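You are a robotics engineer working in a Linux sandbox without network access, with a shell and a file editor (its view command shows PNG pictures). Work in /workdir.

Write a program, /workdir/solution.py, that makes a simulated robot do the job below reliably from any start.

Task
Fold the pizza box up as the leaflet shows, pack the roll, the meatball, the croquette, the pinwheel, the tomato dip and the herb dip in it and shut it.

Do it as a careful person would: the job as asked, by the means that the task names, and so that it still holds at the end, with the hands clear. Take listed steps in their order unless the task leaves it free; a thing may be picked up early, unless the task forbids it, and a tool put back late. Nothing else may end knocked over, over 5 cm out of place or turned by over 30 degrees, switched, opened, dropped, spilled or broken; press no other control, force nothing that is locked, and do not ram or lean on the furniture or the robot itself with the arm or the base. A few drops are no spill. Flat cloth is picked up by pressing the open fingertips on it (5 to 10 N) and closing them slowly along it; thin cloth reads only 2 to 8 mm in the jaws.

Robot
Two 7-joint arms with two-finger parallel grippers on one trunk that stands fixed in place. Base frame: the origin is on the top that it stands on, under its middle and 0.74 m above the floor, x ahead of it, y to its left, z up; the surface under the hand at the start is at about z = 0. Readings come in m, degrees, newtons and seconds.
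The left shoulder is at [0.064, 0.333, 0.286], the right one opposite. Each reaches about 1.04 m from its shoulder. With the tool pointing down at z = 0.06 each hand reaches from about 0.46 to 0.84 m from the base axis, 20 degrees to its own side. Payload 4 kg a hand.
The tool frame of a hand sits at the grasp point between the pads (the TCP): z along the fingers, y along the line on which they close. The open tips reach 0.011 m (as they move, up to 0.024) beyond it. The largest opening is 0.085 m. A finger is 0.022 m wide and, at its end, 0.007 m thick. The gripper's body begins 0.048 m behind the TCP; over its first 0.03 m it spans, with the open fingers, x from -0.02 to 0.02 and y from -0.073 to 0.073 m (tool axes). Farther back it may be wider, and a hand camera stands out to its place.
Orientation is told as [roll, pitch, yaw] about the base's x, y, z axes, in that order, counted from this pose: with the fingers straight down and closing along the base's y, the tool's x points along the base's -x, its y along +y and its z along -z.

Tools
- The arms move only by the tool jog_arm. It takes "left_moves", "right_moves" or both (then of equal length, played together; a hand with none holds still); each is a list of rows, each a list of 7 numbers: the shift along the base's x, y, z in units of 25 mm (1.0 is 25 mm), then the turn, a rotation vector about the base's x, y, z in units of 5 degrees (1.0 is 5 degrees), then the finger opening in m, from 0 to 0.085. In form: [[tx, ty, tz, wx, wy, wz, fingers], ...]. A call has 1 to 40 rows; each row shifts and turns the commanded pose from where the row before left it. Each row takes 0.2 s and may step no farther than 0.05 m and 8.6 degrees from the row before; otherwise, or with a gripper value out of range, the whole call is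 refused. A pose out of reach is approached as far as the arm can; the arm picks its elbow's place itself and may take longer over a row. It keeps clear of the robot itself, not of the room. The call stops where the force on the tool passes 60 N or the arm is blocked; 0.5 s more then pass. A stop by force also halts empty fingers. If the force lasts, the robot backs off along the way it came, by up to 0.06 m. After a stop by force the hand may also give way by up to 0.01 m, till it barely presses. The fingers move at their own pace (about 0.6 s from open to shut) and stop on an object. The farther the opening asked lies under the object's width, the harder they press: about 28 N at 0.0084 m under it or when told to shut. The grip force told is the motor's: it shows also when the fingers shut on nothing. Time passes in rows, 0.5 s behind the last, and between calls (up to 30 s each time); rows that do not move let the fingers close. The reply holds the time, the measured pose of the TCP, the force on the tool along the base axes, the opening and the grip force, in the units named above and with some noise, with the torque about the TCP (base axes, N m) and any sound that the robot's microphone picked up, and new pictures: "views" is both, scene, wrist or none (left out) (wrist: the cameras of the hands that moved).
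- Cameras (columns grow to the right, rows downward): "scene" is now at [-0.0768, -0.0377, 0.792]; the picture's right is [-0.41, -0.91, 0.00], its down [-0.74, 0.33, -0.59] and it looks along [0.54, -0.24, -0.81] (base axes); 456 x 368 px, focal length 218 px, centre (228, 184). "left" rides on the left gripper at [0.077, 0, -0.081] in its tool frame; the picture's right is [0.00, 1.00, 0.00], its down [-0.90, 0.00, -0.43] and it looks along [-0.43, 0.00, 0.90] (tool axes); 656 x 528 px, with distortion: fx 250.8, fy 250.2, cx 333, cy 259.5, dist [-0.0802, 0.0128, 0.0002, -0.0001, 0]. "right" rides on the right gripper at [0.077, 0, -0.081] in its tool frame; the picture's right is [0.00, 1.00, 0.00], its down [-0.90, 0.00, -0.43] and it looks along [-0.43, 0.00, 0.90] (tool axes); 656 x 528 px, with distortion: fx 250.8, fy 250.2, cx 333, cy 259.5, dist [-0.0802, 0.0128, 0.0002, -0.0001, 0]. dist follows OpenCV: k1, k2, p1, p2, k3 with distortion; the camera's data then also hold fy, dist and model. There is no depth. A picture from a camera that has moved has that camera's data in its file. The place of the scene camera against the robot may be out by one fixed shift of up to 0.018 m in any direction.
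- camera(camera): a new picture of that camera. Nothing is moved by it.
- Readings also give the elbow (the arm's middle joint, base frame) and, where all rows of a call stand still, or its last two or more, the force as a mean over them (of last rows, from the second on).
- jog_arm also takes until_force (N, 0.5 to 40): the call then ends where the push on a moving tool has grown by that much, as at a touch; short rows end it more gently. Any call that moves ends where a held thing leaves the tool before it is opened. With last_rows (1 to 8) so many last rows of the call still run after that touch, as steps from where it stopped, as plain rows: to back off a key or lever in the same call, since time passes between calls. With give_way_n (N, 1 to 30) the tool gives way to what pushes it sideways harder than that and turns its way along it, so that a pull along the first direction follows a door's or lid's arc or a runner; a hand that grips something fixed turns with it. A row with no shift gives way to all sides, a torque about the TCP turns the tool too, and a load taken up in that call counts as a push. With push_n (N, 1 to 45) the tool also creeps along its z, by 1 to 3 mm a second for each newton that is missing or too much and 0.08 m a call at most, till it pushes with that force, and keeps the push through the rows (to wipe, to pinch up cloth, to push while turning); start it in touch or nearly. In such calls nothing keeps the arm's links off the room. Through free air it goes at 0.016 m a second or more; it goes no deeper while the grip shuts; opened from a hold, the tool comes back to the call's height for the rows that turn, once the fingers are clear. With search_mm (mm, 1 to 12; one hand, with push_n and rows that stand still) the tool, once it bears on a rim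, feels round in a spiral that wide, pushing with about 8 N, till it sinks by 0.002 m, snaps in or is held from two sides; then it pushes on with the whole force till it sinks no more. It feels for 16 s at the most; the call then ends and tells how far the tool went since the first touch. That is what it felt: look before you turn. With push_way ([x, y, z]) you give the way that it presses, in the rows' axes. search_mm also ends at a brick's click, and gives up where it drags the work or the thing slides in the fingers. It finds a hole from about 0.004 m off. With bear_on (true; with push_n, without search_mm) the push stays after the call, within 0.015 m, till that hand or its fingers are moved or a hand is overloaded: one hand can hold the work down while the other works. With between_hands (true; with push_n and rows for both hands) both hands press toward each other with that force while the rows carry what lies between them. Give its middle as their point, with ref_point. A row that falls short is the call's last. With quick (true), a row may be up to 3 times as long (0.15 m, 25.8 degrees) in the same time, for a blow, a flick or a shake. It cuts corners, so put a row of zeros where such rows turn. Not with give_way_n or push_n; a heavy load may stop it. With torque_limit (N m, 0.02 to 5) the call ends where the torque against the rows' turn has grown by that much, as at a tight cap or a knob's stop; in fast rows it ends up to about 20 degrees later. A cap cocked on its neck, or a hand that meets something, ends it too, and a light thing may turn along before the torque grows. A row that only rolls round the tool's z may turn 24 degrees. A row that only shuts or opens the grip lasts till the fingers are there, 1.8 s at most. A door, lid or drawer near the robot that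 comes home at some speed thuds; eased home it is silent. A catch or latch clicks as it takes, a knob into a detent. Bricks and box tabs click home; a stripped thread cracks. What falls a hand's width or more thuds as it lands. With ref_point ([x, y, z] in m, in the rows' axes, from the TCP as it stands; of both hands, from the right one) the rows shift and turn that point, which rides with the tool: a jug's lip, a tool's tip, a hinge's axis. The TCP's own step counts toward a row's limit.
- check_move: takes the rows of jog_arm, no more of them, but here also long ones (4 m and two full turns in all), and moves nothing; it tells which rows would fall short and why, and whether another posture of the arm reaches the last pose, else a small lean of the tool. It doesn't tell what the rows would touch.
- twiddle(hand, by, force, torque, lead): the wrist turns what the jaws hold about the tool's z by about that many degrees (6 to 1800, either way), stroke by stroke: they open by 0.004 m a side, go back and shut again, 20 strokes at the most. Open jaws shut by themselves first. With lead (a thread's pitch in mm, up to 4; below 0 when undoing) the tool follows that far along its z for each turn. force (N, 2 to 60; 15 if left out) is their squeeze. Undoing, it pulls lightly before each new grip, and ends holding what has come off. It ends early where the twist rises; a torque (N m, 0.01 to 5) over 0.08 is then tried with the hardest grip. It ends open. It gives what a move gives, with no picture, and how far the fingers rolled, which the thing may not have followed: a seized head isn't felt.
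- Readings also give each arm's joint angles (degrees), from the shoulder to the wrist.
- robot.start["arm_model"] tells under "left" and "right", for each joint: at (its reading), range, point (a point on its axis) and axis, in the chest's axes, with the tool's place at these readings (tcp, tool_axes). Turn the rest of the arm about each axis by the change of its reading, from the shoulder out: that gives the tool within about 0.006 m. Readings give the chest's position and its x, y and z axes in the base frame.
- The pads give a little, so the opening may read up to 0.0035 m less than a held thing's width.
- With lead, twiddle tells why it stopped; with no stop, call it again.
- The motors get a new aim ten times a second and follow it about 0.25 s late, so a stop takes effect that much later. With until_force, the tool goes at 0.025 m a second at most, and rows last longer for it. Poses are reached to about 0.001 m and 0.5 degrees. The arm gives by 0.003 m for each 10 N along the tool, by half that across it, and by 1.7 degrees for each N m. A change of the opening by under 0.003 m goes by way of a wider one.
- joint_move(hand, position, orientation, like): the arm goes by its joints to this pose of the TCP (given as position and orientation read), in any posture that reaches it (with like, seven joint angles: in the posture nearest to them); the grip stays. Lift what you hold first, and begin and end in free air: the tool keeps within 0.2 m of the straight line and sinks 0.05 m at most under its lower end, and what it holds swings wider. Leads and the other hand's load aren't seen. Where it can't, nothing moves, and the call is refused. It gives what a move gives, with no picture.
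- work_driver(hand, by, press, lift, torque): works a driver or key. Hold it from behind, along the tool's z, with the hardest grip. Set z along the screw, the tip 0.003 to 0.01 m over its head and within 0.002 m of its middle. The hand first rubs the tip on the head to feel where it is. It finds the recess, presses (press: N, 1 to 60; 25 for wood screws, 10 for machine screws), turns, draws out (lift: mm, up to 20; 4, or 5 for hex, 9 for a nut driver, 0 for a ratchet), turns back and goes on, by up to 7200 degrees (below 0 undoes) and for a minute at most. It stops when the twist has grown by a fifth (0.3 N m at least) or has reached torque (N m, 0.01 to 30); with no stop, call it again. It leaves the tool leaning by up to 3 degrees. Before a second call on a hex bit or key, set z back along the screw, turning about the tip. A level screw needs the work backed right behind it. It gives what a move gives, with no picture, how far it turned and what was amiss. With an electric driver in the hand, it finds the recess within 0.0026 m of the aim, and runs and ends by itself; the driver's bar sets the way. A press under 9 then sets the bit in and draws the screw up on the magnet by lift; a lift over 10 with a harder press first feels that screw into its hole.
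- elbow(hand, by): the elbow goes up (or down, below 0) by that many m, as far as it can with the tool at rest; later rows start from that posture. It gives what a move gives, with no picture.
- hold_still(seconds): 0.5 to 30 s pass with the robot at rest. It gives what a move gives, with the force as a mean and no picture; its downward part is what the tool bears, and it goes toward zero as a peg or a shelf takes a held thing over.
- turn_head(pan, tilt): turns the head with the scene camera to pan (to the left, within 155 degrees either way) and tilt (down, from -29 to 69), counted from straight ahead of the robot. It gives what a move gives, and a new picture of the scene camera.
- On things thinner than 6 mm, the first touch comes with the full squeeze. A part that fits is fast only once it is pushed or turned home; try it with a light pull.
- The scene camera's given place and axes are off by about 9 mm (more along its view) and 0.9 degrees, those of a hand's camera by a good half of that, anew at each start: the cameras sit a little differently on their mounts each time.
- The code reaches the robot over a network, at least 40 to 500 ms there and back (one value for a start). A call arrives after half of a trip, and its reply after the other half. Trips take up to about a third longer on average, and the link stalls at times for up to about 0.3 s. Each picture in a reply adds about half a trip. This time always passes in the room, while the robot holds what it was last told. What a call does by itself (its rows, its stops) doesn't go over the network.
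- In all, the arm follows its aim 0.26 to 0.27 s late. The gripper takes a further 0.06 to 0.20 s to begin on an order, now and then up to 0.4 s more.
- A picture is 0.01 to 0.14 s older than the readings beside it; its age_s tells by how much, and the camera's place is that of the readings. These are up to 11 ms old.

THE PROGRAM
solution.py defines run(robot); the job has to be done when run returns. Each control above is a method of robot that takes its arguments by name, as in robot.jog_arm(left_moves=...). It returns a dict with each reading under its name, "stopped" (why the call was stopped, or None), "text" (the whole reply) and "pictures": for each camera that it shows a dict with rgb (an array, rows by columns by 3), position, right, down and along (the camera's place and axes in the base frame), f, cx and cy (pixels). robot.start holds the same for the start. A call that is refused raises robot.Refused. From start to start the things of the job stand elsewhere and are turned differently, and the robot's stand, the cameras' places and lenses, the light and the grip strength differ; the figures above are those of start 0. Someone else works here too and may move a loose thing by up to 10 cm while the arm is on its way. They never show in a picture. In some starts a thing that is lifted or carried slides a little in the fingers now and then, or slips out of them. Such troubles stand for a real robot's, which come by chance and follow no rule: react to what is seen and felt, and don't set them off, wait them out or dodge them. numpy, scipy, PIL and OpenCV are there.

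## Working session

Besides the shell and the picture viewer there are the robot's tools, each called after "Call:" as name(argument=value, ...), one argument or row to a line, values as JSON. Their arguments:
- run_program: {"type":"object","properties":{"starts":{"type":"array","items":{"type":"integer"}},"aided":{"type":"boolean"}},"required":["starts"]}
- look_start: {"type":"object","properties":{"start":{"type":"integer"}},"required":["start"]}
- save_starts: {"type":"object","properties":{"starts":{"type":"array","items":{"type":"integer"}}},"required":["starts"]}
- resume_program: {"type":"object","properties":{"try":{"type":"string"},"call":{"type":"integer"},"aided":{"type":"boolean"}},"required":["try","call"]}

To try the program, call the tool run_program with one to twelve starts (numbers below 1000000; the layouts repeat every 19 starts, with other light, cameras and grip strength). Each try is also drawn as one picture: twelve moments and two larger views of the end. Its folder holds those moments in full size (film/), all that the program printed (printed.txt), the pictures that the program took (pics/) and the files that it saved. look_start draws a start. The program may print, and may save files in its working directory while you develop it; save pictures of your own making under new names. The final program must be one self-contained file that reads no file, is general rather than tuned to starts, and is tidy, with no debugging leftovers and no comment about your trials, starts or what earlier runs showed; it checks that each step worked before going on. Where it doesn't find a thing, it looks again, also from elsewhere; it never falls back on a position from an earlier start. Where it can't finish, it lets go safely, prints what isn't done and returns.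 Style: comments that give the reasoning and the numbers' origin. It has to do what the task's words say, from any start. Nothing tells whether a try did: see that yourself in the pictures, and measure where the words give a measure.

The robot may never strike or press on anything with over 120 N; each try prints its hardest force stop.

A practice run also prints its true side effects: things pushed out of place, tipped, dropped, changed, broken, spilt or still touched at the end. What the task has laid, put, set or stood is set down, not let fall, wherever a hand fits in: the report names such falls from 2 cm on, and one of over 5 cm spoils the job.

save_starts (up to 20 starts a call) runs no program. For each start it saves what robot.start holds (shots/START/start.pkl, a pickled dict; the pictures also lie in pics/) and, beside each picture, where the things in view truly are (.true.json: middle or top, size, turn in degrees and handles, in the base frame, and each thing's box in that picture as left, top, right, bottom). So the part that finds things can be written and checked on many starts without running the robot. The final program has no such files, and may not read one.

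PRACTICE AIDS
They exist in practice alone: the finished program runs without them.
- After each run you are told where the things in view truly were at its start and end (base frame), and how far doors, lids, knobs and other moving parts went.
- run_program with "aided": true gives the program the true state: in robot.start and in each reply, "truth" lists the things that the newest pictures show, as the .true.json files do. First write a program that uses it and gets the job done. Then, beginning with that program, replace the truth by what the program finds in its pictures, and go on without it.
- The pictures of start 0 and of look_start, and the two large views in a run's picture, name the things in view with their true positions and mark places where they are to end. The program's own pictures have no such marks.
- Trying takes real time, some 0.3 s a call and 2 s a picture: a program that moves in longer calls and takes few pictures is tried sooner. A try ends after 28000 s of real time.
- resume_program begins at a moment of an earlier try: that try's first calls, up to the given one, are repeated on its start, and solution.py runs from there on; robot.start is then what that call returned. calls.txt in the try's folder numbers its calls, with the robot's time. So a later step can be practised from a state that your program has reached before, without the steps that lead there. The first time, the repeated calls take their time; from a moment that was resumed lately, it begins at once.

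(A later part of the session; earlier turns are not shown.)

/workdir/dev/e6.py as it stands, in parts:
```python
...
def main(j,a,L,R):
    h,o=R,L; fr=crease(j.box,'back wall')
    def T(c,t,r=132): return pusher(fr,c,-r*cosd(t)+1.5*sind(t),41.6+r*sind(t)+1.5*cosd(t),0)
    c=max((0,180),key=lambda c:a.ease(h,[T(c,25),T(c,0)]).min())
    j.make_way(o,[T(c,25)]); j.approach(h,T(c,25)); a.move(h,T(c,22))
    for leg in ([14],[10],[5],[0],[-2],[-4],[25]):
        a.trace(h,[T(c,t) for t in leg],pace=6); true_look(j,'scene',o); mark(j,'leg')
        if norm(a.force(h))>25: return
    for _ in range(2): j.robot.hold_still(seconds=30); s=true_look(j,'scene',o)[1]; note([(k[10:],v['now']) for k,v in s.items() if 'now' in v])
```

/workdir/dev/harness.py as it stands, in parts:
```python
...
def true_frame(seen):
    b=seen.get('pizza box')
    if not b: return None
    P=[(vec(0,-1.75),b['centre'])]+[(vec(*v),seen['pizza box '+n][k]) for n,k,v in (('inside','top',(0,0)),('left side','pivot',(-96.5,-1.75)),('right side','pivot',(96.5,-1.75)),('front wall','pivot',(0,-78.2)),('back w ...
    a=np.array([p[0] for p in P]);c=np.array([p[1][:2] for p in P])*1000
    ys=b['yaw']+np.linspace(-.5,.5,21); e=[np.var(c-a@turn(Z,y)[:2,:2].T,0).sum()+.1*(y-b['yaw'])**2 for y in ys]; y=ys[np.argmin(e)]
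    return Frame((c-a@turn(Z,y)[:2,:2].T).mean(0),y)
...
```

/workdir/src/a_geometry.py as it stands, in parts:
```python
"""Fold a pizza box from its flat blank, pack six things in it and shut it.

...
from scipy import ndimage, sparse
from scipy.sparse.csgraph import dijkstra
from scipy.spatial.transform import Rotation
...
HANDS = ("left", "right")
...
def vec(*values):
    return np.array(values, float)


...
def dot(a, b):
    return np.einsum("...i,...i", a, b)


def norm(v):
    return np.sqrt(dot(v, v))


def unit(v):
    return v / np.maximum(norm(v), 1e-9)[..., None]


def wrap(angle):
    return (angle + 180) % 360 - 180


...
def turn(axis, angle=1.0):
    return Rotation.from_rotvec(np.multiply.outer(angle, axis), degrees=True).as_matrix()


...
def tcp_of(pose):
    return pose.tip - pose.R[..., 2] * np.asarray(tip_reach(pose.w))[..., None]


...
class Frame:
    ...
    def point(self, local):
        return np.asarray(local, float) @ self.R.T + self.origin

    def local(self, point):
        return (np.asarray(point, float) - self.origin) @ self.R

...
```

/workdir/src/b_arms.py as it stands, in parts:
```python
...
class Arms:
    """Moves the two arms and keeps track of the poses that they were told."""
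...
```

View /workdir/pics/t.png

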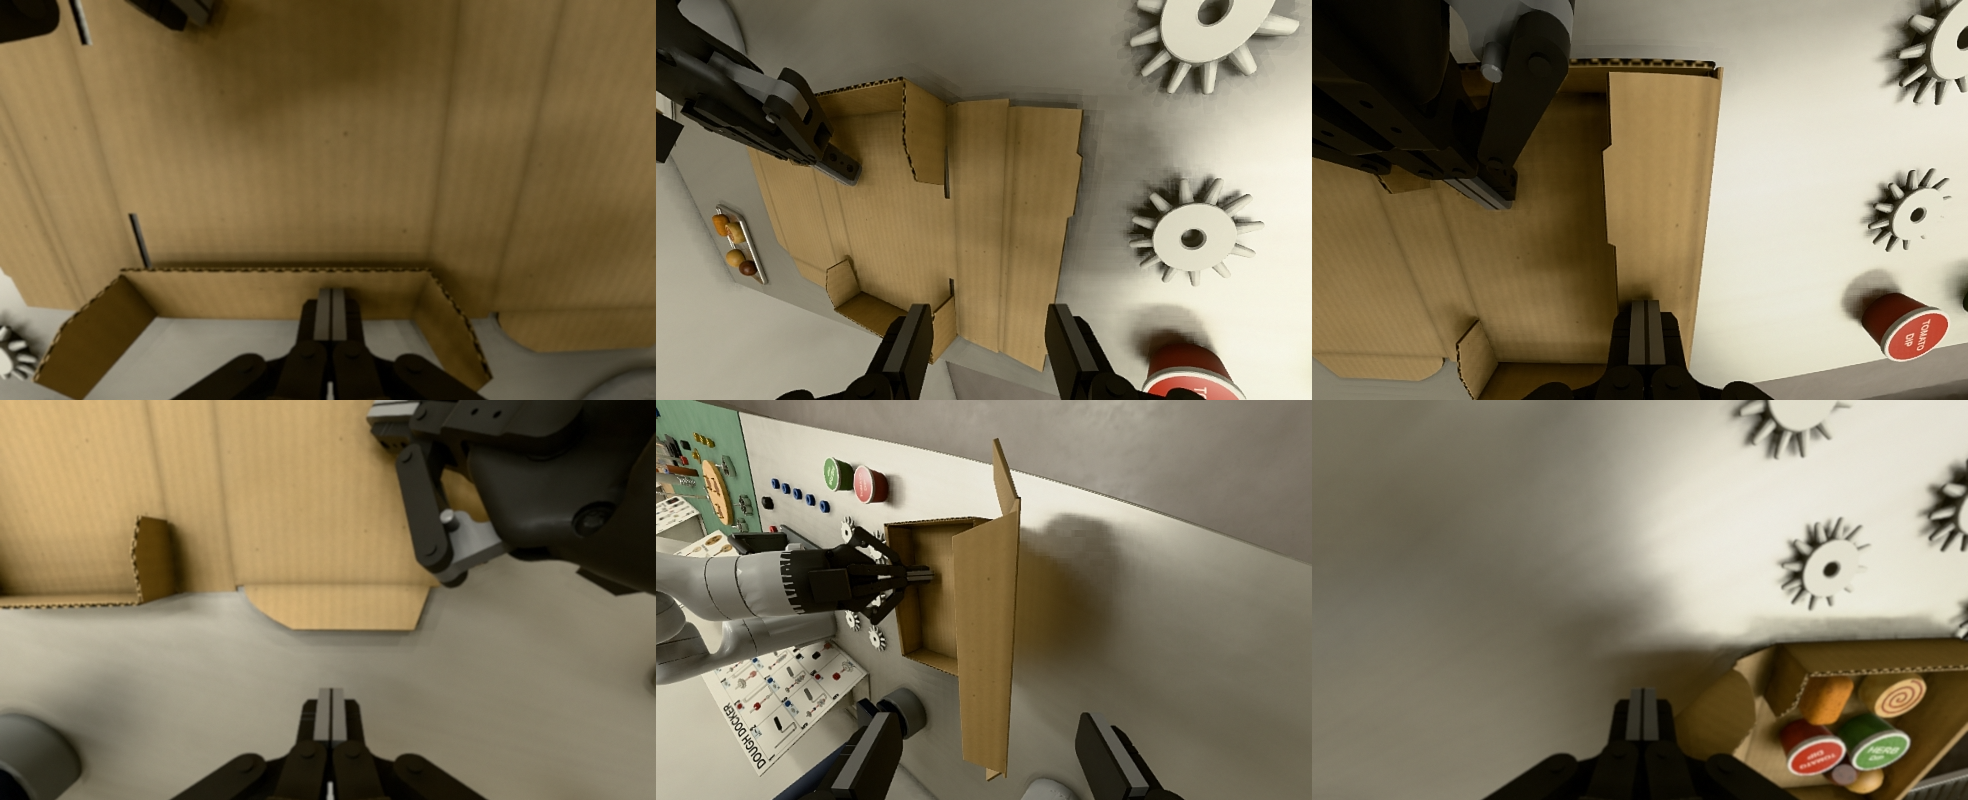

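View /workdir/pics/t.png

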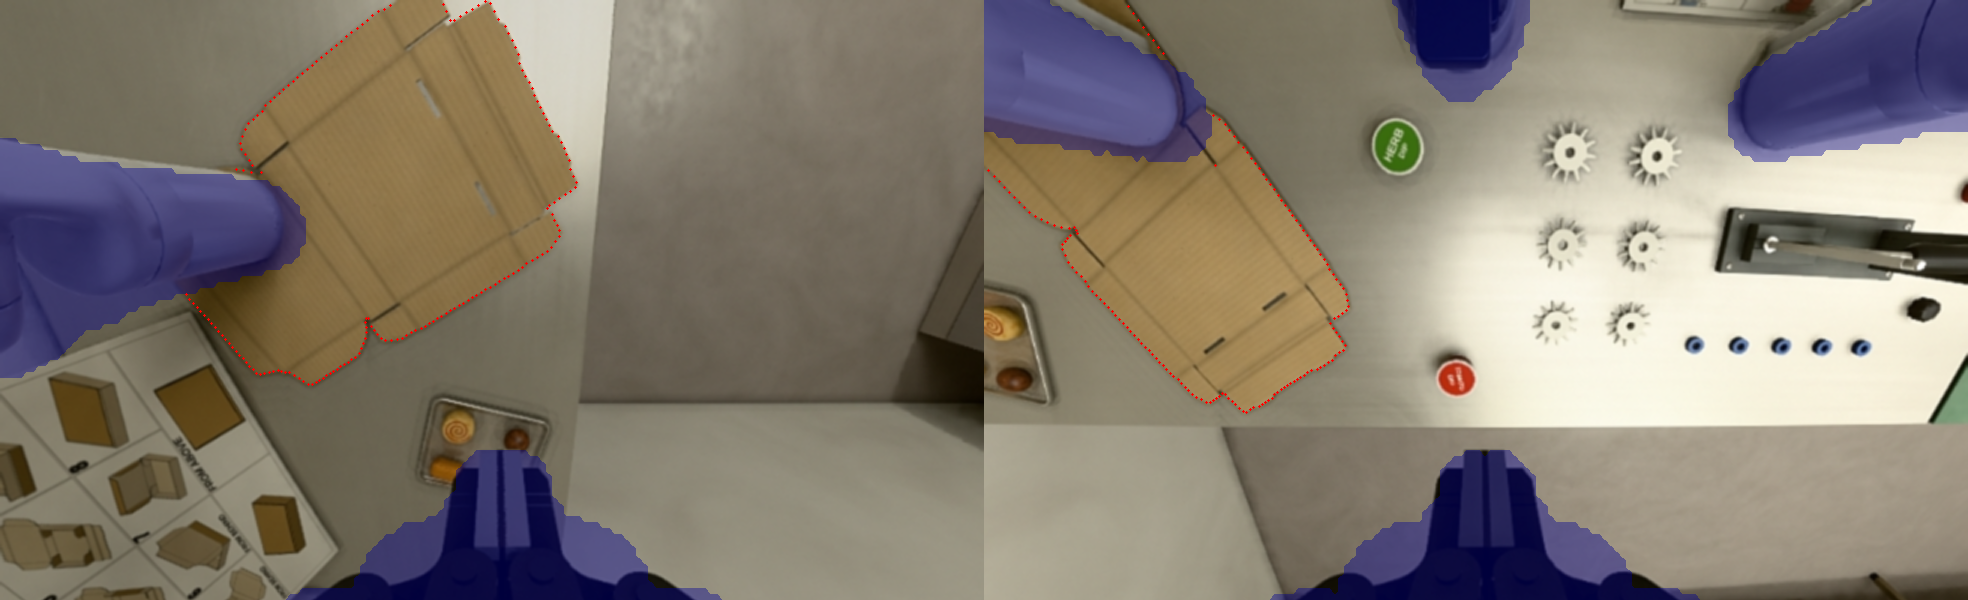

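```bash
cd /workdir && python3 - <<'P'
s=open('src/d_sight.py').read()
i=s.index('def search_box')
s=s[:i]+'''def search_box(box, views):
    """The box, folded as it is, wherever it stands: its outline is slid and turned over the brown in the pictures."""
    table, patch = Grid((-350, -900), (900, 900), 8), Grid((-400, -400), (401, 401), 8)
    browns, found = [], []
    for view in views:
        rgb, clear = view.colours(view.pixels(table.points()))
        browns.append(((2 * cardness(rgb) - 1) * clear).astype(np.float32))
    for yaw in range(0, 360, 5):
        score = 0
        outlines = Box(box.origin, yaw, box.folds).outlines()
        for view, brown in zip(views, browns):
            shape = patch.paint([view.shadow(outline) - box.origin for outline in outlines])
            score = score + cv2.filter2D(brown, -1, shape.astype(np.float32), borderType=cv2.BORDER_CONSTANT)
        found.append((score.max(), Box(table.points().reshape(-1, 3)[np.argmax(score)], yaw, box.folds)))
    # The outline is nearly the same end for end, so the edges decide among the best of each quarter turn.
    guesses = []
    for _, guess in sorted(found, key=lambda entry: -entry[0]):
        if all(abs(wrap(guess.yaw - other.yaw)) > 70 for other in guesses):
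            guesses.append(guess)
    return max((fit_box(guess, views, 10, RIGID) for guess in guesses), key=lambda fit: fit[2])[0]


'''
s=s.replace('''# ---------------------------------------------------------------- seeing the box

''','''# ---------------------------------------------------------------- seeing the box

RIGID = dict.fromkeys(CREASES, .05)
# The stated errors of the cameras' mounts: right, down, along the view, and three turns.
MOUNT_DOUBTS = {"left": (3.5, 3.5, 9, .5, .5, .5), "right": (3.5, 3.5, 9, .5, .5, .5), "scene": (12, 12, 18, .9, .9, .9)}

''')
open('src/d_sight.py','w').write(s)
P
sed -i 's/dict(left=HD,right=HD,scene=SD)/MOUNT_DOUBTS/' t1.py; python3 t1.py $(seq 0 18) | cut -d' ' -f1-22 | sed 's/.*fit//' | cut -c1-36 | paste - - -
cat > t2.py <<'E'
from vo import *
_,_,M=pickle.load(open('data/cal17.pkl','rb')); rng=np.random.default_rng(0); ims=[]; E=[]
for f in sorted(sum([glob.glob(f'runs/{r}_start17/v*.pkl') for r in sys.argv[1:]],[])):
    e=pickle.load(open(f,'rb')); name=f[:-4].split('_')[-1]; T={t['name']:t for t in e['truth'] or []}
    tb=true_frame(T)
    if 'folds' not in dir() or f[5:8]!=run:
        run=f[5:8]; folds={}
        for g in sorted(glob.glob(f'runs/{run}_start17/v*.pkl'))[::-1]: folds.update(true_folds({t['name']:t for t in pickle.load(open(g,'rb'))['truth'] or []}))
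        if run>'030': folds={**{'left front ear':88,'right front ear':88},**folds}
    folds.update(true_folds(T))
    if tb is None or name=='scene' or 'reply' not in e: continue
    v=mkview(name,dict(e['cam'],rgb=cv2.imread(f[:-3]+'png')[:,:,::-1]),e['reply'],M); tb=tb.folded(folds)
    locked=folds.get('inner wall',0)>90 and folds.get('wall top',0)>80
    D={k:(.5 if abs(a)<3 or (locked and ('side' in k or 'front' in k or k in('wall top','inner wall'))) else 6) for k,a in tb.folds.items()}
    g=Box(tb.origin[:2]+rng.normal(0,3,2),tb.yaw+rng.normal(0,1),{k:a+rng.normal(0,D[k]) for k,a in tb.folds.items()})
    b,left,met=fit_box(g,[v],4,D)
    err=np.r_[tb.local(b.origin)[:2],2*wrap(b.yaw-tb.yaw)]; E.append((norm(err),left['place'],met))
    fe={''.join(x[0] for x in k.split()):(round(b.folds[k]-tb.folds[k]),round(left[k],1)) for k in CREASES if D[k]>1 and left[k]<3 and abs(b.folds[k]-tb.folds[k])>5 and k in true_folds(T)}
    if norm(err)>1.2+1.3*left['place'] or fe: print(f[5:8],f[17:-4],err,f"d{left['place']:.1f} met{met:.2f}",{k:v[0] for k,v in fe.items()}); ims.append(overlay(b,v)[:400])
E=np.array(E); print(len(E),'median',np.median(E,0),'90%',np.percentile(E,90,0))
ims=(ims+[np.zeros((400,656,3),np.uint8)]*6)[:6]
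cv2.imwrite('pics/t.png',np.vstack([np.hstack(ims[:3]),np.hstack(ims[3:])]))
E
python3 t2.py 025 026 027 030 040 042 043 047 048 049 050
```

```text
 [0.1 0.5] -0.06 d0.3 met0.95 t0.7 0	 [0.1 0.5] 0.02 d0.3 met0.96 t0.7 0.	 [1.  0.1] -0.38 d0.3 met0.97 t0.7 0
 [ 0.2 -0.6] -0.27 d0.3 met0.94 t0.7	 [ 0. -0.] 0.05 d0.5 met0.96 t0.7 0.	 [ 1.  -0.9] -0.12 d0.4 met0.94 t0.7
 [0.4 1.8] -0.45 d0.3 met0.97 t0.7 0	 [ 0.8 -1.3] 0.01 d0.4 met0.95 t0.7 	 [-0.3 -0.2] -0.13 d0.3 met0.97 t0.7
 [ 0.1 -0.5] 0.06 d0.3 met0.97 t0.7 	 [0.1 0.2] -0.31 d0.3 met0.97 t0.8 0	 [0.1 0.3] -0.07 d0.2 met0.97 t0.8 0
 [ 0.1 -0.1] 0.12 d0.5 met0.93 t0.7 	 [ 0.2 -0.8] -0.34 d0.4 met0.96 t0.7	 [ 0.  -0.3] -0.17 d0.3 met0.97 t0.7
 [-0.1  0.1] -0.07 d0.3 met0.97 t0.7	 [ 1.3 -0.7] -0.1 d0.4 met0.95 t0.7 	 [-0.7 -0.2] 0.07 d0.3 met0.97 t0.7 
 [-0.   0.4] 0.05 d0.2 met0.97 t0.7 		
025 v161_left [ 0.2 -0.1 -0.3] d2.3 met0.84 {'rfe': -5}
025 v182_left [-1.4  1.7  0.7] d0.8 met0.93 {}
025 v199_right [-1.6 -0.9 -0.5] d0.7 met0.87 {'rfe': -7}
025 v207_right [ 0.9 -2.1  0.2] d0.6 met0.94 {}
025 v210_right [ 1.1 -2.3  0.3] d0.9 met0.96 {'wt': 11}
025 v213_right [ 0.8 -2.6 -0.2] d0.6 met0.94 {}
026 v204_left [ 1.   1.7 -0.5] d0.6 met0.90 {}
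027 v223_right [ 0.7 -2.1  0.2] d0.6 met0.91 {}
027 v226_right [ 0.5 -1.1  0.3] d1.0 met0.94 {'wt': 8, 'iw': -7}
027 v229_right [ 1.  -2.2  0.1] d0.7 met0.92 {}
030 v282_right [0.3 4.8 0.4] d0.7 met0.68 {'lbe': 7}
030 v293_right [-0.6  3.6  0.6] d0.5 met0.91 {}
030 v303_right [-0.8  3.4  0.1] d0.5 met0.95 {}
040 v292_right [ 2.   1.6 -0.2] d0.6 met0.93 {'rbe': -5}
040 v302_right [-0.8  4.9 -0.3] d0.6 met0.92 {'lbe': 5}
040 v306_right [-1.1  2.2  0.8] d0.6 met0.91 {}
040 v308_right [-0.7  2.6  0.1] d0.8 met0.94 {}
040 v311_right [-1.   4.8  0.1] d0.6 met0.92 {}
040 v344_right [2.1 1.6 0.2] d1.1 met0.88 {}
040 v348_right [1.9 2.1 0. ] d1.2 met0.85 {}
040 v353_right [2.2 2.3 0.6] d1.1 met0.90 {}
040 v367_right [-0.9  3.9  0.8] d0.6 met0.92 {'l': 6}
040 v369_right [-0.3  2.8  1. ] d0.8 met0.78 {'l': 18}
040 v371_right [-0.5  2.8  0.9] d0.6 met0.89 {'l': 17}
040 v373_right [-0.4  2.9  0.1] d0.5 met0.80 {'l': 10}
040 v375_right [-0.2  4.8  1.1] d0.6 met0.76 {'l': 9, 'f': -9}
042 v370_right [0.5 6.5 0.7] d1.2 met0.42 {}
042 v373_right [-0.8  6.5  1.3] d0.7 met0.89 {'bw': 7, 'l': -6}
042 v384_right [-0.2  2.2 -0.1] d0.7 met0.92 {}
042 v387_right [-0.5  2.3  0.1] d0.7 met0.94 {}
042 v389_right [-0.7  2.8 -0. ] d0.5 met0.94 {}
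042 v391_right [-0.1  3.1 -0.1] d0.6 met0.92 {}
042 v393_right [0.2 3.8 0.2] d0.7 met0.94 {}
042 v395_right [ 0.1  4.6 -0. ] d0.7 met0.94 {}
042 v400_right [ 0.3  4.6 -0. ] d0.7 met0.93 {}
043 v384_right [-1.   2.2 -0.1] d2.5 met0.87 {'rw': -8}
043 v389_right [10.2  4.5 -3.3] d0.8 met0.50 {'bw': 9}
043 v391_right [-1.8  6.4 -0.2] d1.0 met0.82 {'bw': 6, 'l': -6}
043 v394_right [-5.2  6.8 -0. ] d2.2 met0.61 {'lw': -6}
043 v396_right [ 1.6 10.6 -0.1] d0.8 met0.57 {}
043 v401_right [-4.1 -6.  -4.5] d2.7 met0.16 {}
047 v424_left [-0.3  5.7  0.4] d0.7 met0.96 {'bw': 6, 'l': -6}
047 v427_left [-0.1  0.9 -0.3] d0.7 met0.82 {'rw': -5}
047 v430_left [-1.2 -1.6 -0.6] d0.7 met0.83 {}
047 v436_left [-0.6  4.8  0.2] d0.7 met0.94 {'rbe': 7}
048 v508_left [ 0.1  4.8 -0. ] d0.7 met0.87 {'bw': 19, 'rbe': -9}
048 v511_left [-0.1 -4.7 -0.2] d0.8 met0.88 {'bw': -8, 'l': 8}
048 v514_left [-5.8 -6.1  6.4] d0.7 met0.70 {}
048 v517_left [-5.9 -5.2  6.3] d0.7 met0.72 {'bw': 15}
048 v520_left [ 0.1  1.6 -0.5] d0.8 met0.83 {'bw': -7}
049 v513_right [-0.6  1.8 -0.8] d0.5 met0.97 {'lw': 5}
049 v521_left [ 0.4  0.9 -0.1] d0.7 met0.94 {'l': 7}
049 v524_left [-0.3  1.7 -0.6] d0.7 met0.92 {'l': 8}
049 v527_left [ 0.1  3.  -0.7] d0.7 met0.95 {'l': 27, 'rbe': -11}
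049 v530_left [ 0.4  2.8 -0.7] d0.7 met0.92 {'l': 20, 'rbe': -12}
049 v533_left [ 0.4  1.9 -0.6] d0.7 met0.95 {'l': 11}
049 v536_left [ 0.4  1.4 -0.2] d0.8 met0.95 {'l': 9}
050 v564_left [ 0.4 -0.3 -0. ] d0.9 met0.50 {'l': 24}
110 median [2.  0.8 0.9] 90% [5.1 1.8 0.9]
```

```bash
cd /workdir && cat > t3.py <<'E'
from vo import *
_,_,M=pickle.load(open('data/cal17.pkl','rb')); ims=[]
for a in sys.argv[1:]:
    run,n=a.split('/'); folds={}
    gs=sorted(glob.glob(f'runs/{run}_start17/v*.pkl')); f=[g for g in gs if f'v{n}' in g][0]
    for g in gs[::-1]+gs[:gs.index(f)+1]: folds.update(true_folds({t['name']:t for t in pickle.load(open(g,'rb'))['truth'] or []}))
    e=pickle.load(open(f,'rb')); name=f[:-4].split('_')[-1]; T={t['name']:t for t in e['truth']}
    v=mkview(name,dict(e['cam'],rgb=cv2.imread(f[:-3]+'png')[:,:,::-1]),e['reply'],M); tb=true_frame(T).folded(folds)
    ims.append(overlay(tb,v)[:400]); print(a,{k[10:]:tb.local(np.array(t['pivot'])*1000).round(1).tolist() for k,t in T.items() if 'pivot' in t and k[10:] in('lid','front wall','back wall','lid flap','wall top')},T['pizza box']['tilt'])
cv2.imwrite('pics/t.png',np.hstack(ims))
E
python3 t3.py 025/207 040/302 042/395
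```

```text
025/207 {'back wall': [-0.1, 74.9, 1.0], 'wall top': [0.0, -118.7, 2.0], 'front wall': [0.2, -77.9, 2.0]} 0
040/302 {'lid': [-0.3, 114.2, 1.0], 'back wall': [0.2, 74.4, 2.0], 'lid flap': [-0.9, 257.5, 1.0]} 0
042/395 {'lid flap': [0.2, 218.8, 115.0], 'wall top': [0.3, -78.5, 42.0], 'front wall': [0.3, -78.5, 2.0], 'lid': [0.1, 106.9, 26.0]} 0
```

View /workdir/pics/t.png

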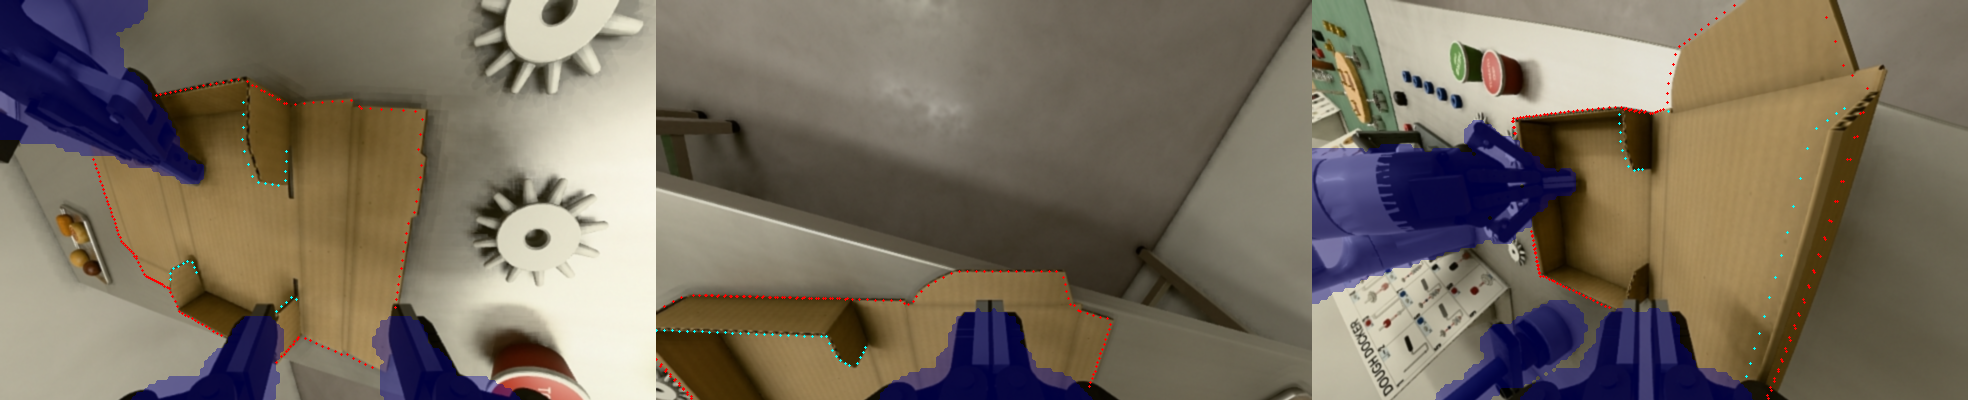

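```bash
cd /workdir && python3 - <<'P'
s=open('src/d_sight.py').read()
s=s.replace('''# The stated errors of the cameras' mounts: right, down, along the view, and three turns.
MOUNT_DOUBTS = {"left": (3.5, 3.5, 9, .5, .5, .5), "right": (3.5, 3.5, 9, .5, .5, .5), "scene": (12, 12, 18, .9, .9, .9)}
''','')
s=s.replace('''class View:
    """A picture with its camera. `mount` holds that camera's errors (shift and turn, in its own axes)."""

    def __init__(self, name, picture, mount, robot_balls):
        self.name, self.mount = name, mount
''','''class Mount:
    """How far a camera sits from where it is said to be: a shift and a turn in its own axes, with their covariance."""

    def __init__(self, name):
        self.error = np.zeros(6)
        self.covariance = np.diag(vec(12, 12, 18, .9, .9, .9) if name == "scene" else vec(3.5, 3.5, 9, .5, .5, .5)) ** 2


class View:
    """A picture with its camera."""

    def __init__(self, picture, mount, robot_balls):
        self.mount = mount
''')
s=s.replace('self.mount[:3]','self.mount.error[:3]').replace('self.mount[3:]','self.mount.error[3:]')
i=s.index('def fit_box'); k=s.index('def search_box')
s=s[:i]+'''def fit_box(box, views, doubt, fold_doubts, calibrate=False):
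    """Move and fold the model until its edges lie on those in the pictures; with `calibrate`, the cameras too.

    The doubts say how far the place and each fold may be out. Returns the box, the doubts that are left
    and the share of its outline that was met.
    """
    mounts = list(dict.fromkeys(view.mount for view in views)) if calibrate else []
    prior = np.hstack([box.origin[:2], box.yaw, [box.folds[name] for name in CREASES]] + [m.error for m in mounts])
    covariance = block_diag(np.diag(vec(doubt, doubt, doubt / 2.5, *(fold_doubts[name] for name in CREASES))) ** 2,
                            *(mount.covariance for mount in mounts))
    known, state, count = np.linalg.inv(covariance), prior.copy(), 3 + len(CREASES)
    parts = {mount: slice(count + 6 * k, count + 6 * k + 6) for k, mount in enumerate(mounts)}
    for narrowing in (1, 1, .6, .35, .2, .1, .05, .05):
        measured = []
        for view in views:
            points, across, outline, slopes = contour(box, view)
            if not len(points):
                continue
            rows = np.c_[slopes[:, :count], np.zeros((len(points), 6 * len(mounts)))]
            if calibrate:
                rows[:, parts[view.mount]] = slopes[:, count:]
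            wide = np.sqrt(dot(rows @ covariance, rows)) * narrowing
            offsets, plain, pixel = edge_offsets(view, points, across, outline, wide)
            noise = np.hypot(.5, .5 * pixel)
            # Neighbouring points share their errors, so each counts as a fraction of a measurement.
            measured.append((rows, offsets, plain * np.where(outline, .25, .08) / noise ** 2, 1.5 * noise + .5 * wide,
                             outline))
        if not measured:
            return box, dict(fold_doubts, place=2 * doubt), 0.0
        rows, offsets, weights, scales, outline = map(np.concatenate, zip(*measured))
        step = np.zeros(len(state))
        for _ in range(6):
            trust = weights / (1 + ((offsets - rows @ step) / scales) ** 2) ** 1.5
            information = rows.T @ (rows * trust[:, None]) + known
            step = np.linalg.solve(information, rows.T @ (trust * offsets) + known @ (prior - state))
        state += step
        box = Box(state[:2], state[2], dict(zip(CREASES, state[3:count])))
        for mount, part in parts.items():
            mount.error = state[part].copy()
    covariance = np.linalg.inv(information)
    for mount, part in parts.items():
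        mount.covariance = covariance[part, part]
    left = np.sqrt(np.diag(covariance))
    met = (np.abs(offsets - rows @ step) < 2 * scales) & (weights > 0) & outline
    return box, dict(zip(CREASES, left[3:]), place=norm(left[:3] * vec(1, 1, 2))), met.sum() / (outline.sum() + 5)


'''+s[k:]
open('src/d_sight.py','w').write(s)
s=open('src/a_geometry.py').read()
s=s.replace("from scipy.sparse.csgraph","from scipy.linalg import block_diag\nfrom scipy.sparse.csgraph")
open('src/a_geometry.py','w').write(s)
s=open('vo.py').read().replace("View(name,cam,mounts.setdefault(name,np.zeros(6))","View(cam,mounts.setdefault(name,Mount(name if name in HANDS else 'scene'))")
open('vo.py','w').write(s)
s=open('t1.py').read().replace("MOUNT_DOUBTS","True").replace("M['left'],M['right'][:3]","M['left'].error,M['right'].error,np.diag(M['right'].covariance)**.5").replace("b.yaw,M)","b.yaw,{k:vars(m) for k,m in M.items()})")
open('t1.py','w').write(s)
for f in('t2.py','t3.py'):
    s=open(f).read().replace("_,_,M=pickle.load(open('data/cal17.pkl','rb'))","M=mounts_of(os.environ.get('CAL','17'))")
    open(f,'w').write(s)
open('vo.py','a').write('''
def mounts_of(n,M=None):
    M={} if M is None else M
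    for k,v in pickle.load(open(f'/workdir/data/cal{n}.pkl','rb'))[2].items(): vars(M.setdefault(k,Mount(k))).update(v)
    return M
''')
s=open('t2.py').read().replace("fit_box(g,[v],4,D)","fit_box(g,[v],4,D,'EKF' in os.environ)").replace("    if norm(err)>1.2+1.3","    if 'EKF' in os.environ: continue\n    if norm(err)>1.2+1.3")
s+='''
if 'EKF' in os.environ: pickle.dump((0,0,{k:vars(m) for k,m in M.items()}),open('data/cal17b.pkl','wb')); print([M[h].error.round(2).tolist() for h in HANDS])
'''
open('t2.py','w').write(s)
P
python3 t1.py $(seq 0 16) 18 17 | tail -1; EKF=1 python3 t2.py 025 026; CAL=17b python3 t2.py 025 026 027 030 040 042 043 047 048 049 050
```

```text
17 [10. -2.] 0.0 fit [-0.7 -0.2] 0.07 d0.3 met0.96 t0.7 0.2 [ 0.1  2.9  3.5  0.2 -0.1  0. ] [ 0.8 -2.1 13.9 -0.2  0.6 -0.1] [0.6 1.  0.6 0.1 0.1 0.1]
24 median [1.5 1.1 0.9] 90% [2.2 1.7 0.9]
[[0.54, 2.52, 3.39, 0.16, -0.13, 0.01], [0.46, -1.09, 14.33, -0.06, 0.59, -0.1]]
025 v161_left [ 0.3 -0.2 -0.4] d2.3 met0.84 {'rfe': -5}
025 v182_left [-1.1  1.9  0.7] d0.8 met0.93 {}
025 v199_right [-1.3 -0.2 -0.6] d0.7 met0.87 {'rfe': -8}
025 v210_right [ 1.1 -4.   0.1] d1.3 met0.94 {'wt': 8, 'rfe': -11}
025 v213_right [ 0.3 -2.2 -0.3] d0.6 met0.94 {}
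026 v204_left [ 1.3  1.5 -0.5] d0.6 met0.91 {}
027 v226_right [-0.2 -0.9  0.2] d1.0 met0.94 {'wt': 8, 'iw': -7}
027 v236_right [ 2.9 -2.2  0.2] d2.0 met0.85 {'ls': -6}
030 v282_right [-0.1  6.  -0. ] d0.6 met0.85 {'lbe': 8}
030 v293_right [-0.   3.9  0.4] d0.5 met0.91 {}
030 v303_right [-0.1  3.7 -0.1] d0.6 met0.96 {}
040 v292_right [ 0.7 10.7 -0.7] d0.5 met0.83 {}
040 v302_right [-0.3  5.7 -0.6] d0.6 met0.90 {'lbe': 6}
040 v306_right [-0.5  2.   0.7] d0.6 met0.91 {}
040 v308_right [-0.1  2.4 -0.1] d0.8 met0.94 {}
040 v311_right [-0.4  3.6  0.3] d0.6 met0.96 {}
040 v329_left [-1.   2.8 -1.2] d1.4 met0.80 {}
040 v367_right [-0.4  3.6  0.7] d0.6 met0.92 {'l': 6}
040 v369_right [0.2 2.5 0.8] d0.8 met0.77 {'l': 18}
040 v371_right [-0.1  2.5  0.7] d0.6 met0.90 {'l': 17}
040 v373_right [0.4 2.5 0.1] d0.4 met0.77 {'l': 9, 'f': -30}
040 v375_right [0.5 4.5 1. ] d0.6 met0.75 {'l': 9, 'f': -9}
042 v370_right [1.1 6.3 0.8] d1.2 met0.40 {}
042 v373_right [-0.1  6.6  1.3] d0.6 met0.91 {'bw': 7, 'l': -7}
042 v387_right [ 0.2  2.1 -0. ] d0.6 met0.94 {}
042 v389_right [-0.   2.6 -0.1] d0.5 met0.95 {}
042 v391_right [ 0.5  2.9 -0.2] d0.6 met0.91 {}
042 v393_right [0.7 3.6 0.1] d0.7 met0.95 {}
042 v395_right [ 0.6  4.4 -0.2] d0.7 met0.94 {}
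042 v400_right [ 0.7  4.4 -0.2] d0.7 met0.93 {}
043 v384_right [-0.2  2.1 -0.3] d2.5 met0.88 {'rw': -8}
043 v389_right [ 9.4  4.8 -3.6] d1.0 met0.64 {'bw': 6, 'l': 13}
043 v391_right [ 0.1  6.  -0.2] d0.7 met0.87 {'bw': 5, 'l': -6}
043 v394_right [-4.4  7.5 -0.2] d0.9 met0.70 {'l': 7}
043 v396_right [ 2.2 10.3 -0.1] d0.8 met0.57 {}
043 v401_right [-3.7 -6.3 -4.6] d2.7 met0.16 {}
047 v424_left [-0.   5.7  0.4] d0.7 met0.96 {'bw': 6, 'l': -7}
047 v427_left [ 0.2  0.9 -0.2] d0.7 met0.83 {'rw': -5}
047 v436_left [-0.3  4.8  0.2] d0.7 met0.95 {'rbe': 7}
048 v508_left [0.4 4.9 0. ] d0.7 met0.84 {'bw': 19, 'rbe': -9}
048 v511_left [ 0.2 -4.7 -0.2] d0.8 met0.87 {'bw': -8, 'l': 8}
048 v514_left [-5.5 -6.1  6.5] d0.7 met0.69 {}
048 v517_left [-5.6 -5.1  6.4] d0.7 met0.72 {'bw': 15}
048 v520_left [ 0.4  1.6 -0.5] d0.8 met0.82 {'bw': -7}
049 v513_right [-0.7  1.1 -0.8] d0.5 met0.97 {'lw': 5}
049 v521_left [ 0.6  0.6 -0. ] d0.7 met0.94 {'l': 7}
049 v527_left [ 0.4  2.4 -0.7] d0.7 met0.90 {'l': 8, 'rbe': -11}
049 v530_left [ 0.6  2.1 -0.6] d0.7 met0.87 {'l': 6, 'rbe': -12}
049 v533_left [ 0.7  1.4 -0.7] d0.7 met0.94 {'f': -14}
049 v536_left [ 0.6  1.1 -0.2] d0.8 met0.94 {'l': 10}
050 v564_left [ 0.3 -0.3 -0. ] d0.9 met0.50 {'l': 24}
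110 median [1.8 0.8 0.9] 90% [6.  1.7 0.9]
```

```bash
cd /workdir && cat > t4.py <<'E'
from vo import *
S=4; g=Grid((-145,-175),(145,300),1/S); acc=0; wt=0
for n in range(19):
    V,M,T=survey(n); mounts_of(n,M); o,y,_=pickle.load(open(f'data/cal{n}.pkl','rb')); b=Box(o,y)
    P=b.point(g.points(3))
    for k,v in V.items():
        if k[0]=='s': continue
        rgb,c=v.colours(v.pixels(P)); w=c*np.exp(-(norm((P-v.place)[...,:2])/170)**2)
        acc=acc+rgb*w[...,None]; wt=wt+w
im=acc/wt[...,None]; im=(im+im[::-1])/2; im=np.clip(im*1.2+2*(im-cv2.GaussianBlur(im,(0,0),6)),0,255).astype(np.uint8)[:,:,::-1].copy()
half=im.copy()
for o in Box().outlines(): cv2.polylines(im,[np.round(g.index(o)[:,::-1]).astype(np.int32)],True,(0,0,255),1)
cv2.imwrite('pics/t.png',np.vstack([im[:330],half[:330]]))
E
python3 t4.py
```

```text
(no output)
```

View /workdir/pics/t.png

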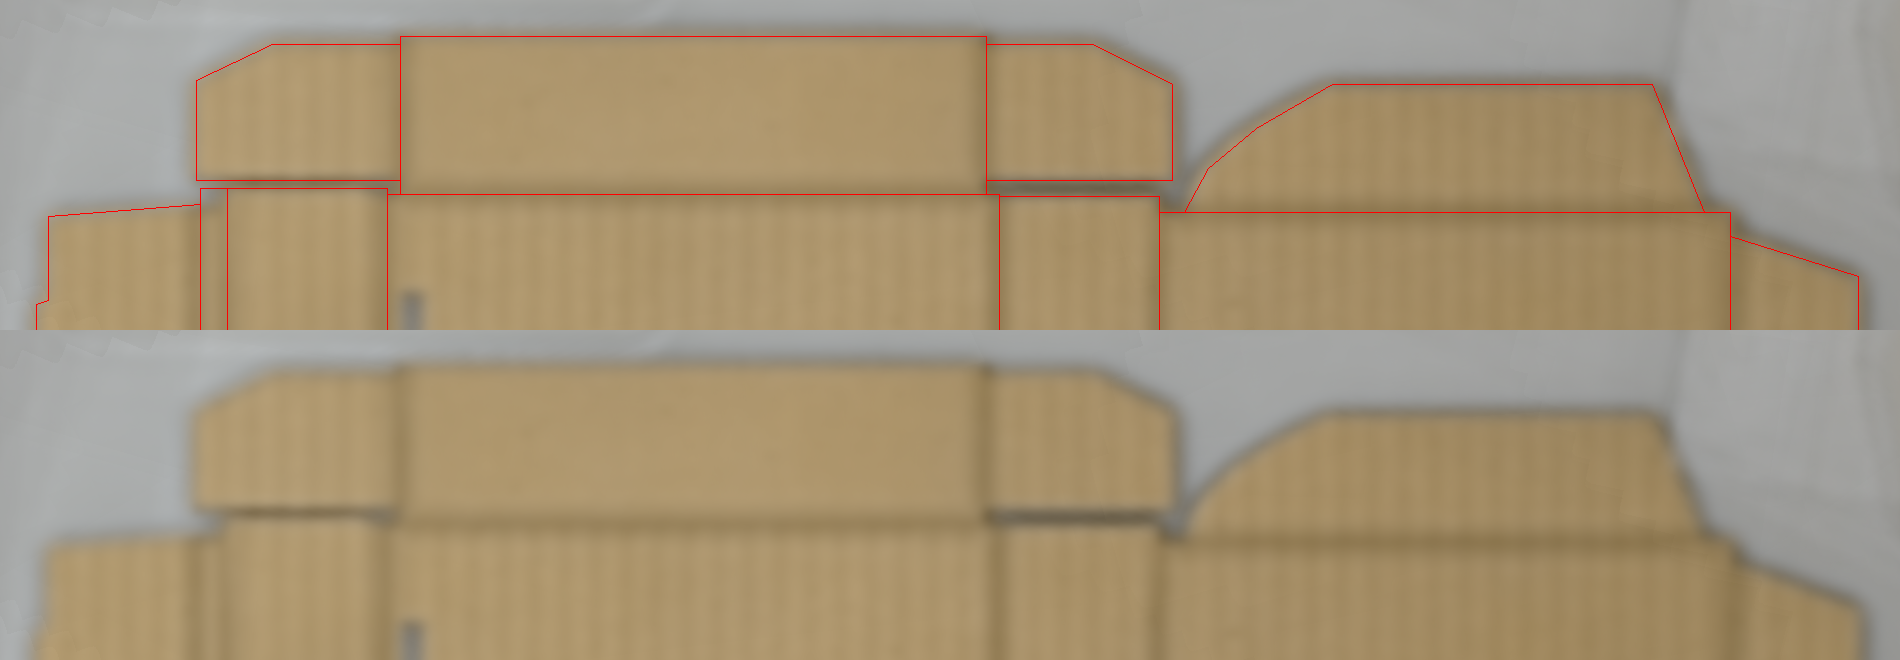

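```bash
cd /workdir && python3 - <<'P'
s=open('src/c_box.py').read()
s=s.replace("symmetric((98, -118.3), (98, -78.2))","symmetric((98.5, -118.3), (98.5, -78.2))").replace("symmetric((98, -125), (98, -118.3))","symmetric((93.5, -125), (93.5, -118.3))").replace("(91, -163), (94, -125)","(90.5, -163), (93.5, -125)")
s=s.replace("[(92, 121), (103, 127), (113, 139), (124, 158), (124, 238), (92, 251)]","[(92, 120.5), (103, 125), (113, 137), (124.5, 157), (124.5, 239), (92, 251.5)]")
open('src/c_box.py','w').write(s)
P
cat > t5.py <<'E'
from vo import *
def solve(items,m,intr):
    f0={id(v):(v.focal.copy(),v.centre.copy()) for b,v in items}; q=np.zeros(3)
    for d in (8,6,4,3,2,1,.5,.5):
        A=[];y=[];W=[]
        for b,v in items:
            p,a,o,s=contour(b,v); p,a,s=p[o],a[o],s[o]
            if not len(p): continue
            off,pl,px=edge_offsets(v,p,a,o[o],d+0*p[:,0]); at=v.pixels(p); pm=unit(v.pixels(p+a)-at)*px[:,None]
            A.append(np.c_[s[:,-6:],dot(pm,at-v.centre)/100,pm]); y.append(off); W.append(pl/np.hypot(.5,.5*px)**2)
        A,y,W=map(np.concatenate,(A,y,W)); x=np.zeros(9)
        for _ in range(5):
            w=W/(1+((y-A@x)/(1+d/2))**2)**1.5; x=np.linalg.solve(A.T@(A*w[:,None])+np.diag([1e-3]*6+[1e-3 if intr else 1e9]*3),A.T@(w*y))
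        m.error=m.error+x[:6]; q+=x[6:]
        for b,v in items: v.focal=f0[id(v)][0]*(1+q[0]/100); v.centre=f0[id(v)][1]+q[1:]
    for b,v in items: v.focal,v.centre=f0[id(v)]
    return np.r_[m.error,q].round(2).tolist(),np.median(np.abs(y-A@x)).round(2)
V,M,T=survey(17); mounts_of(17,M); tb=true_frame(T)
for h in HANDS:
    far=[(tb,v) for k,v in V.items() if k[0]==h[0]]; near=[]
    for run in('025','026','027','030','040','042'):
        gs=sorted(glob.glob(f'runs/{run}_start17/v*.pkl')); folds={}
        for g in gs[::-1]: folds.update(true_folds({t['name']:t for t in pickle.load(open(g,'rb'))['truth'] or []}))
        for f in gs:
            e=pickle.load(open(f,'rb')); S={t['name']:t for t in e['truth'] or []}; folds.update(true_folds(S)); b=true_frame(S)
            if b and h in f: near.append((b.folded(folds),mkview(h,dict(e['cam'],rgb=cv2.imread(f[:-3]+'png')[:,:,::-1]),e['reply'],M)))
    for nm,it in (('far',far),('near',near),('both',far+near)):
        for intr in (0,1): print(h,nm,len(it),*solve(it,M[h],intr))
E
python3 t5.py
```

```text
left far 5 [1.71, 4.25, 5.12, 0.41, -0.27, 0.09, -0.0, -0.0, -0.0] 0.25
left far 5 [5.06, -6.22, 20.22, 2.11, -0.09, -0.21, -2.32, 1.7, -13.22] 0.47
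left near 22 [1.62, 3.11, 3.68, 0.12, -0.26, 0.04, -0.0, -0.0, -0.0] 0.49
left near 22 [1.34, 2.31, 4.53, 0.56, -0.35, 0.05, -0.41, -0.88, -3.1] 0.42
left both 27 [1.73, 3.47, 3.78, 0.25, -0.29, 0.07, 0.0, -0.0, -0.0] 0.52
left both 27 [1.55, 3.47, 3.14, 0.29, -0.32, 0.06, 0.32, -0.4, -0.18] 0.48
right far 5 [0.47, -0.48, 14.67, 0.02, 0.53, -0.02, 0.0, -0.0, 0.0] 0.61
right far 5 [-4.32, 5.48, -24.56, -2.18, 0.54, -0.02, 7.2, -2.37, 12.96] 0.55
right near 49 [-1.13, -0.49, 13.96, 0.08, 0.53, -0.12, -0.0, -0.0, 0.0] 0.54
right near 49 [-1.96, -0.37, 13.7, 0.07, 0.01, -0.07, 0.25, -3.74, 0.13] 0.59
right both 54 [-1.29, -0.74, 13.91, -0.01, 0.6, -0.08, 0.0, -0.0, 0.0] 0.57
right both 54 [-2.05, -0.54, 13.78, 0.06, 0.11, -0.06, 0.17, -3.44, -0.06] 0.59
```

```bash
cd /workdir && python3 - <<'P'
import pickle,numpy as np
c=pickle.load(open('data/cal17b.pkl','rb'))
c[2]['left']['error']=np.array([1.7,3.3,3.7,.2,-.28,.05]); c[2]['right']['error']=np.array([-1.2,-.6,13.9,.03,.56,-.1]); pickle.dump(c,open('data/cal17b.pkl','wb'))
P
CAL=17b python3 t2.py 025 026 027 030 040 042 047 | cut -c1-62 | paste - -
cat > t6.py <<'E'
from vo import *
V,M,T=survey(17); mounts_of('17b',M); ims=[]
d=pickle.load(open('data/survey17.pkl','rb'))
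for h in HANDS:
    e=[x for x in d if x['name']==h and x['tag']=='p3'][0]; a=Arms(types.SimpleNamespace(start=e['reply']),None); m=a.measured(h); v=V[h[0]+'3']
    print(m.w,(v.given_place-tcp_of(m))@m.R,v.centre,v.focal)
    im=cv2.resize(v.rgb[280:340,290:380,::-1],None,fx=5,fy=5,interpolation=cv2.INTER_CUBIC)
    for q in v.pixels(m.tip+np.array([(11,-7,0),(11,7,0),(11,0,0),(11,0,-15)])@m.R.T): cv2.circle(im,tuple(int(x) for x in (q-(290,280)+.5)*5),2,(0,0,255),-1)
    ims.append(im)
cv2.imwrite('pics/t.png',np.hstack(ims))
E
python3 t6.py
```

```text
025 v135_left [ 0.3  2.2 -0.5] d0.7 met0.92 {}	025 v199_right [ 0.5 -0.2 -0.5] d0.8 met0.90 {'rfe': -7}
025 v210_right [ 0.7 -0.7 -0.1] d1.0 met0.94 {'wt': 10, 'rfe':	027 v226_right [-0.5  1.1  0. ] d1.0 met0.94 {'wt': 8, 'iw': -
027 v236_right [ 1.5 -0.9 -0.1] d2.2 met0.84 {'ls': -5}	040 v292_right [ 0.6  8.8 -0.7] d0.5 met0.87 {}
040 v302_right [ 0.1  3.4 -0.6] d0.6 met0.91 {'lbe': 6}	040 v311_right [-0.1  3.5  0.1] d0.6 met0.89 {}
040 v367_right [-0.8  1.9  0.4] d0.6 met0.95 {'l': 6}	040 v369_right [0.3 0.3 0.7] d0.7 met0.78 {'l': 18}
040 v371_right [-0.   1.3  0.5] d0.7 met0.57 {'l': 15}	040 v373_right [ 0.1  1.4 -0.2] d0.5 met0.78 {'l': 9}
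040 v375_right [-0.   3.9  2.5] d0.7 met0.80 {'l': 10}	042 v370_right [0.9 3.2 1. ] d1.2 met0.41 {}
042 v373_right [-0.  5.  1.] d0.7 met0.95 {'bw': 8, 'l': -7, '	042 v393_right [0.5 0.9 0.1] d0.7 met0.95 {'f': 6}
047 v424_left [-0.9  4.9 -0. ] d0.7 met0.96 {}	047 v427_left [-0.7  6.   0.5] d0.6 met0.84 {'bw': 27, 'rbe': 
047 v430_left [-1.8  4.  -0.7] d0.6 met0.95 {}	047 v433_left [-1.5 -0.2  0.2] d0.7 met0.86 {'rbe': 5}
047 v436_left [-1.2  5.7  0.3] d0.7 met0.96 {'bw': 6, 'l': -5,	77 median [1.1 0.7 0.9] 90% [3.9 1.9 1. ]
0.2 [ 76.8  -0.4 -81. ] [333.  259.5] [250.8 250.2]
0.0 [ 77.2  -0.  -80. ] [333.  259.5] [250.8 250.2]
```

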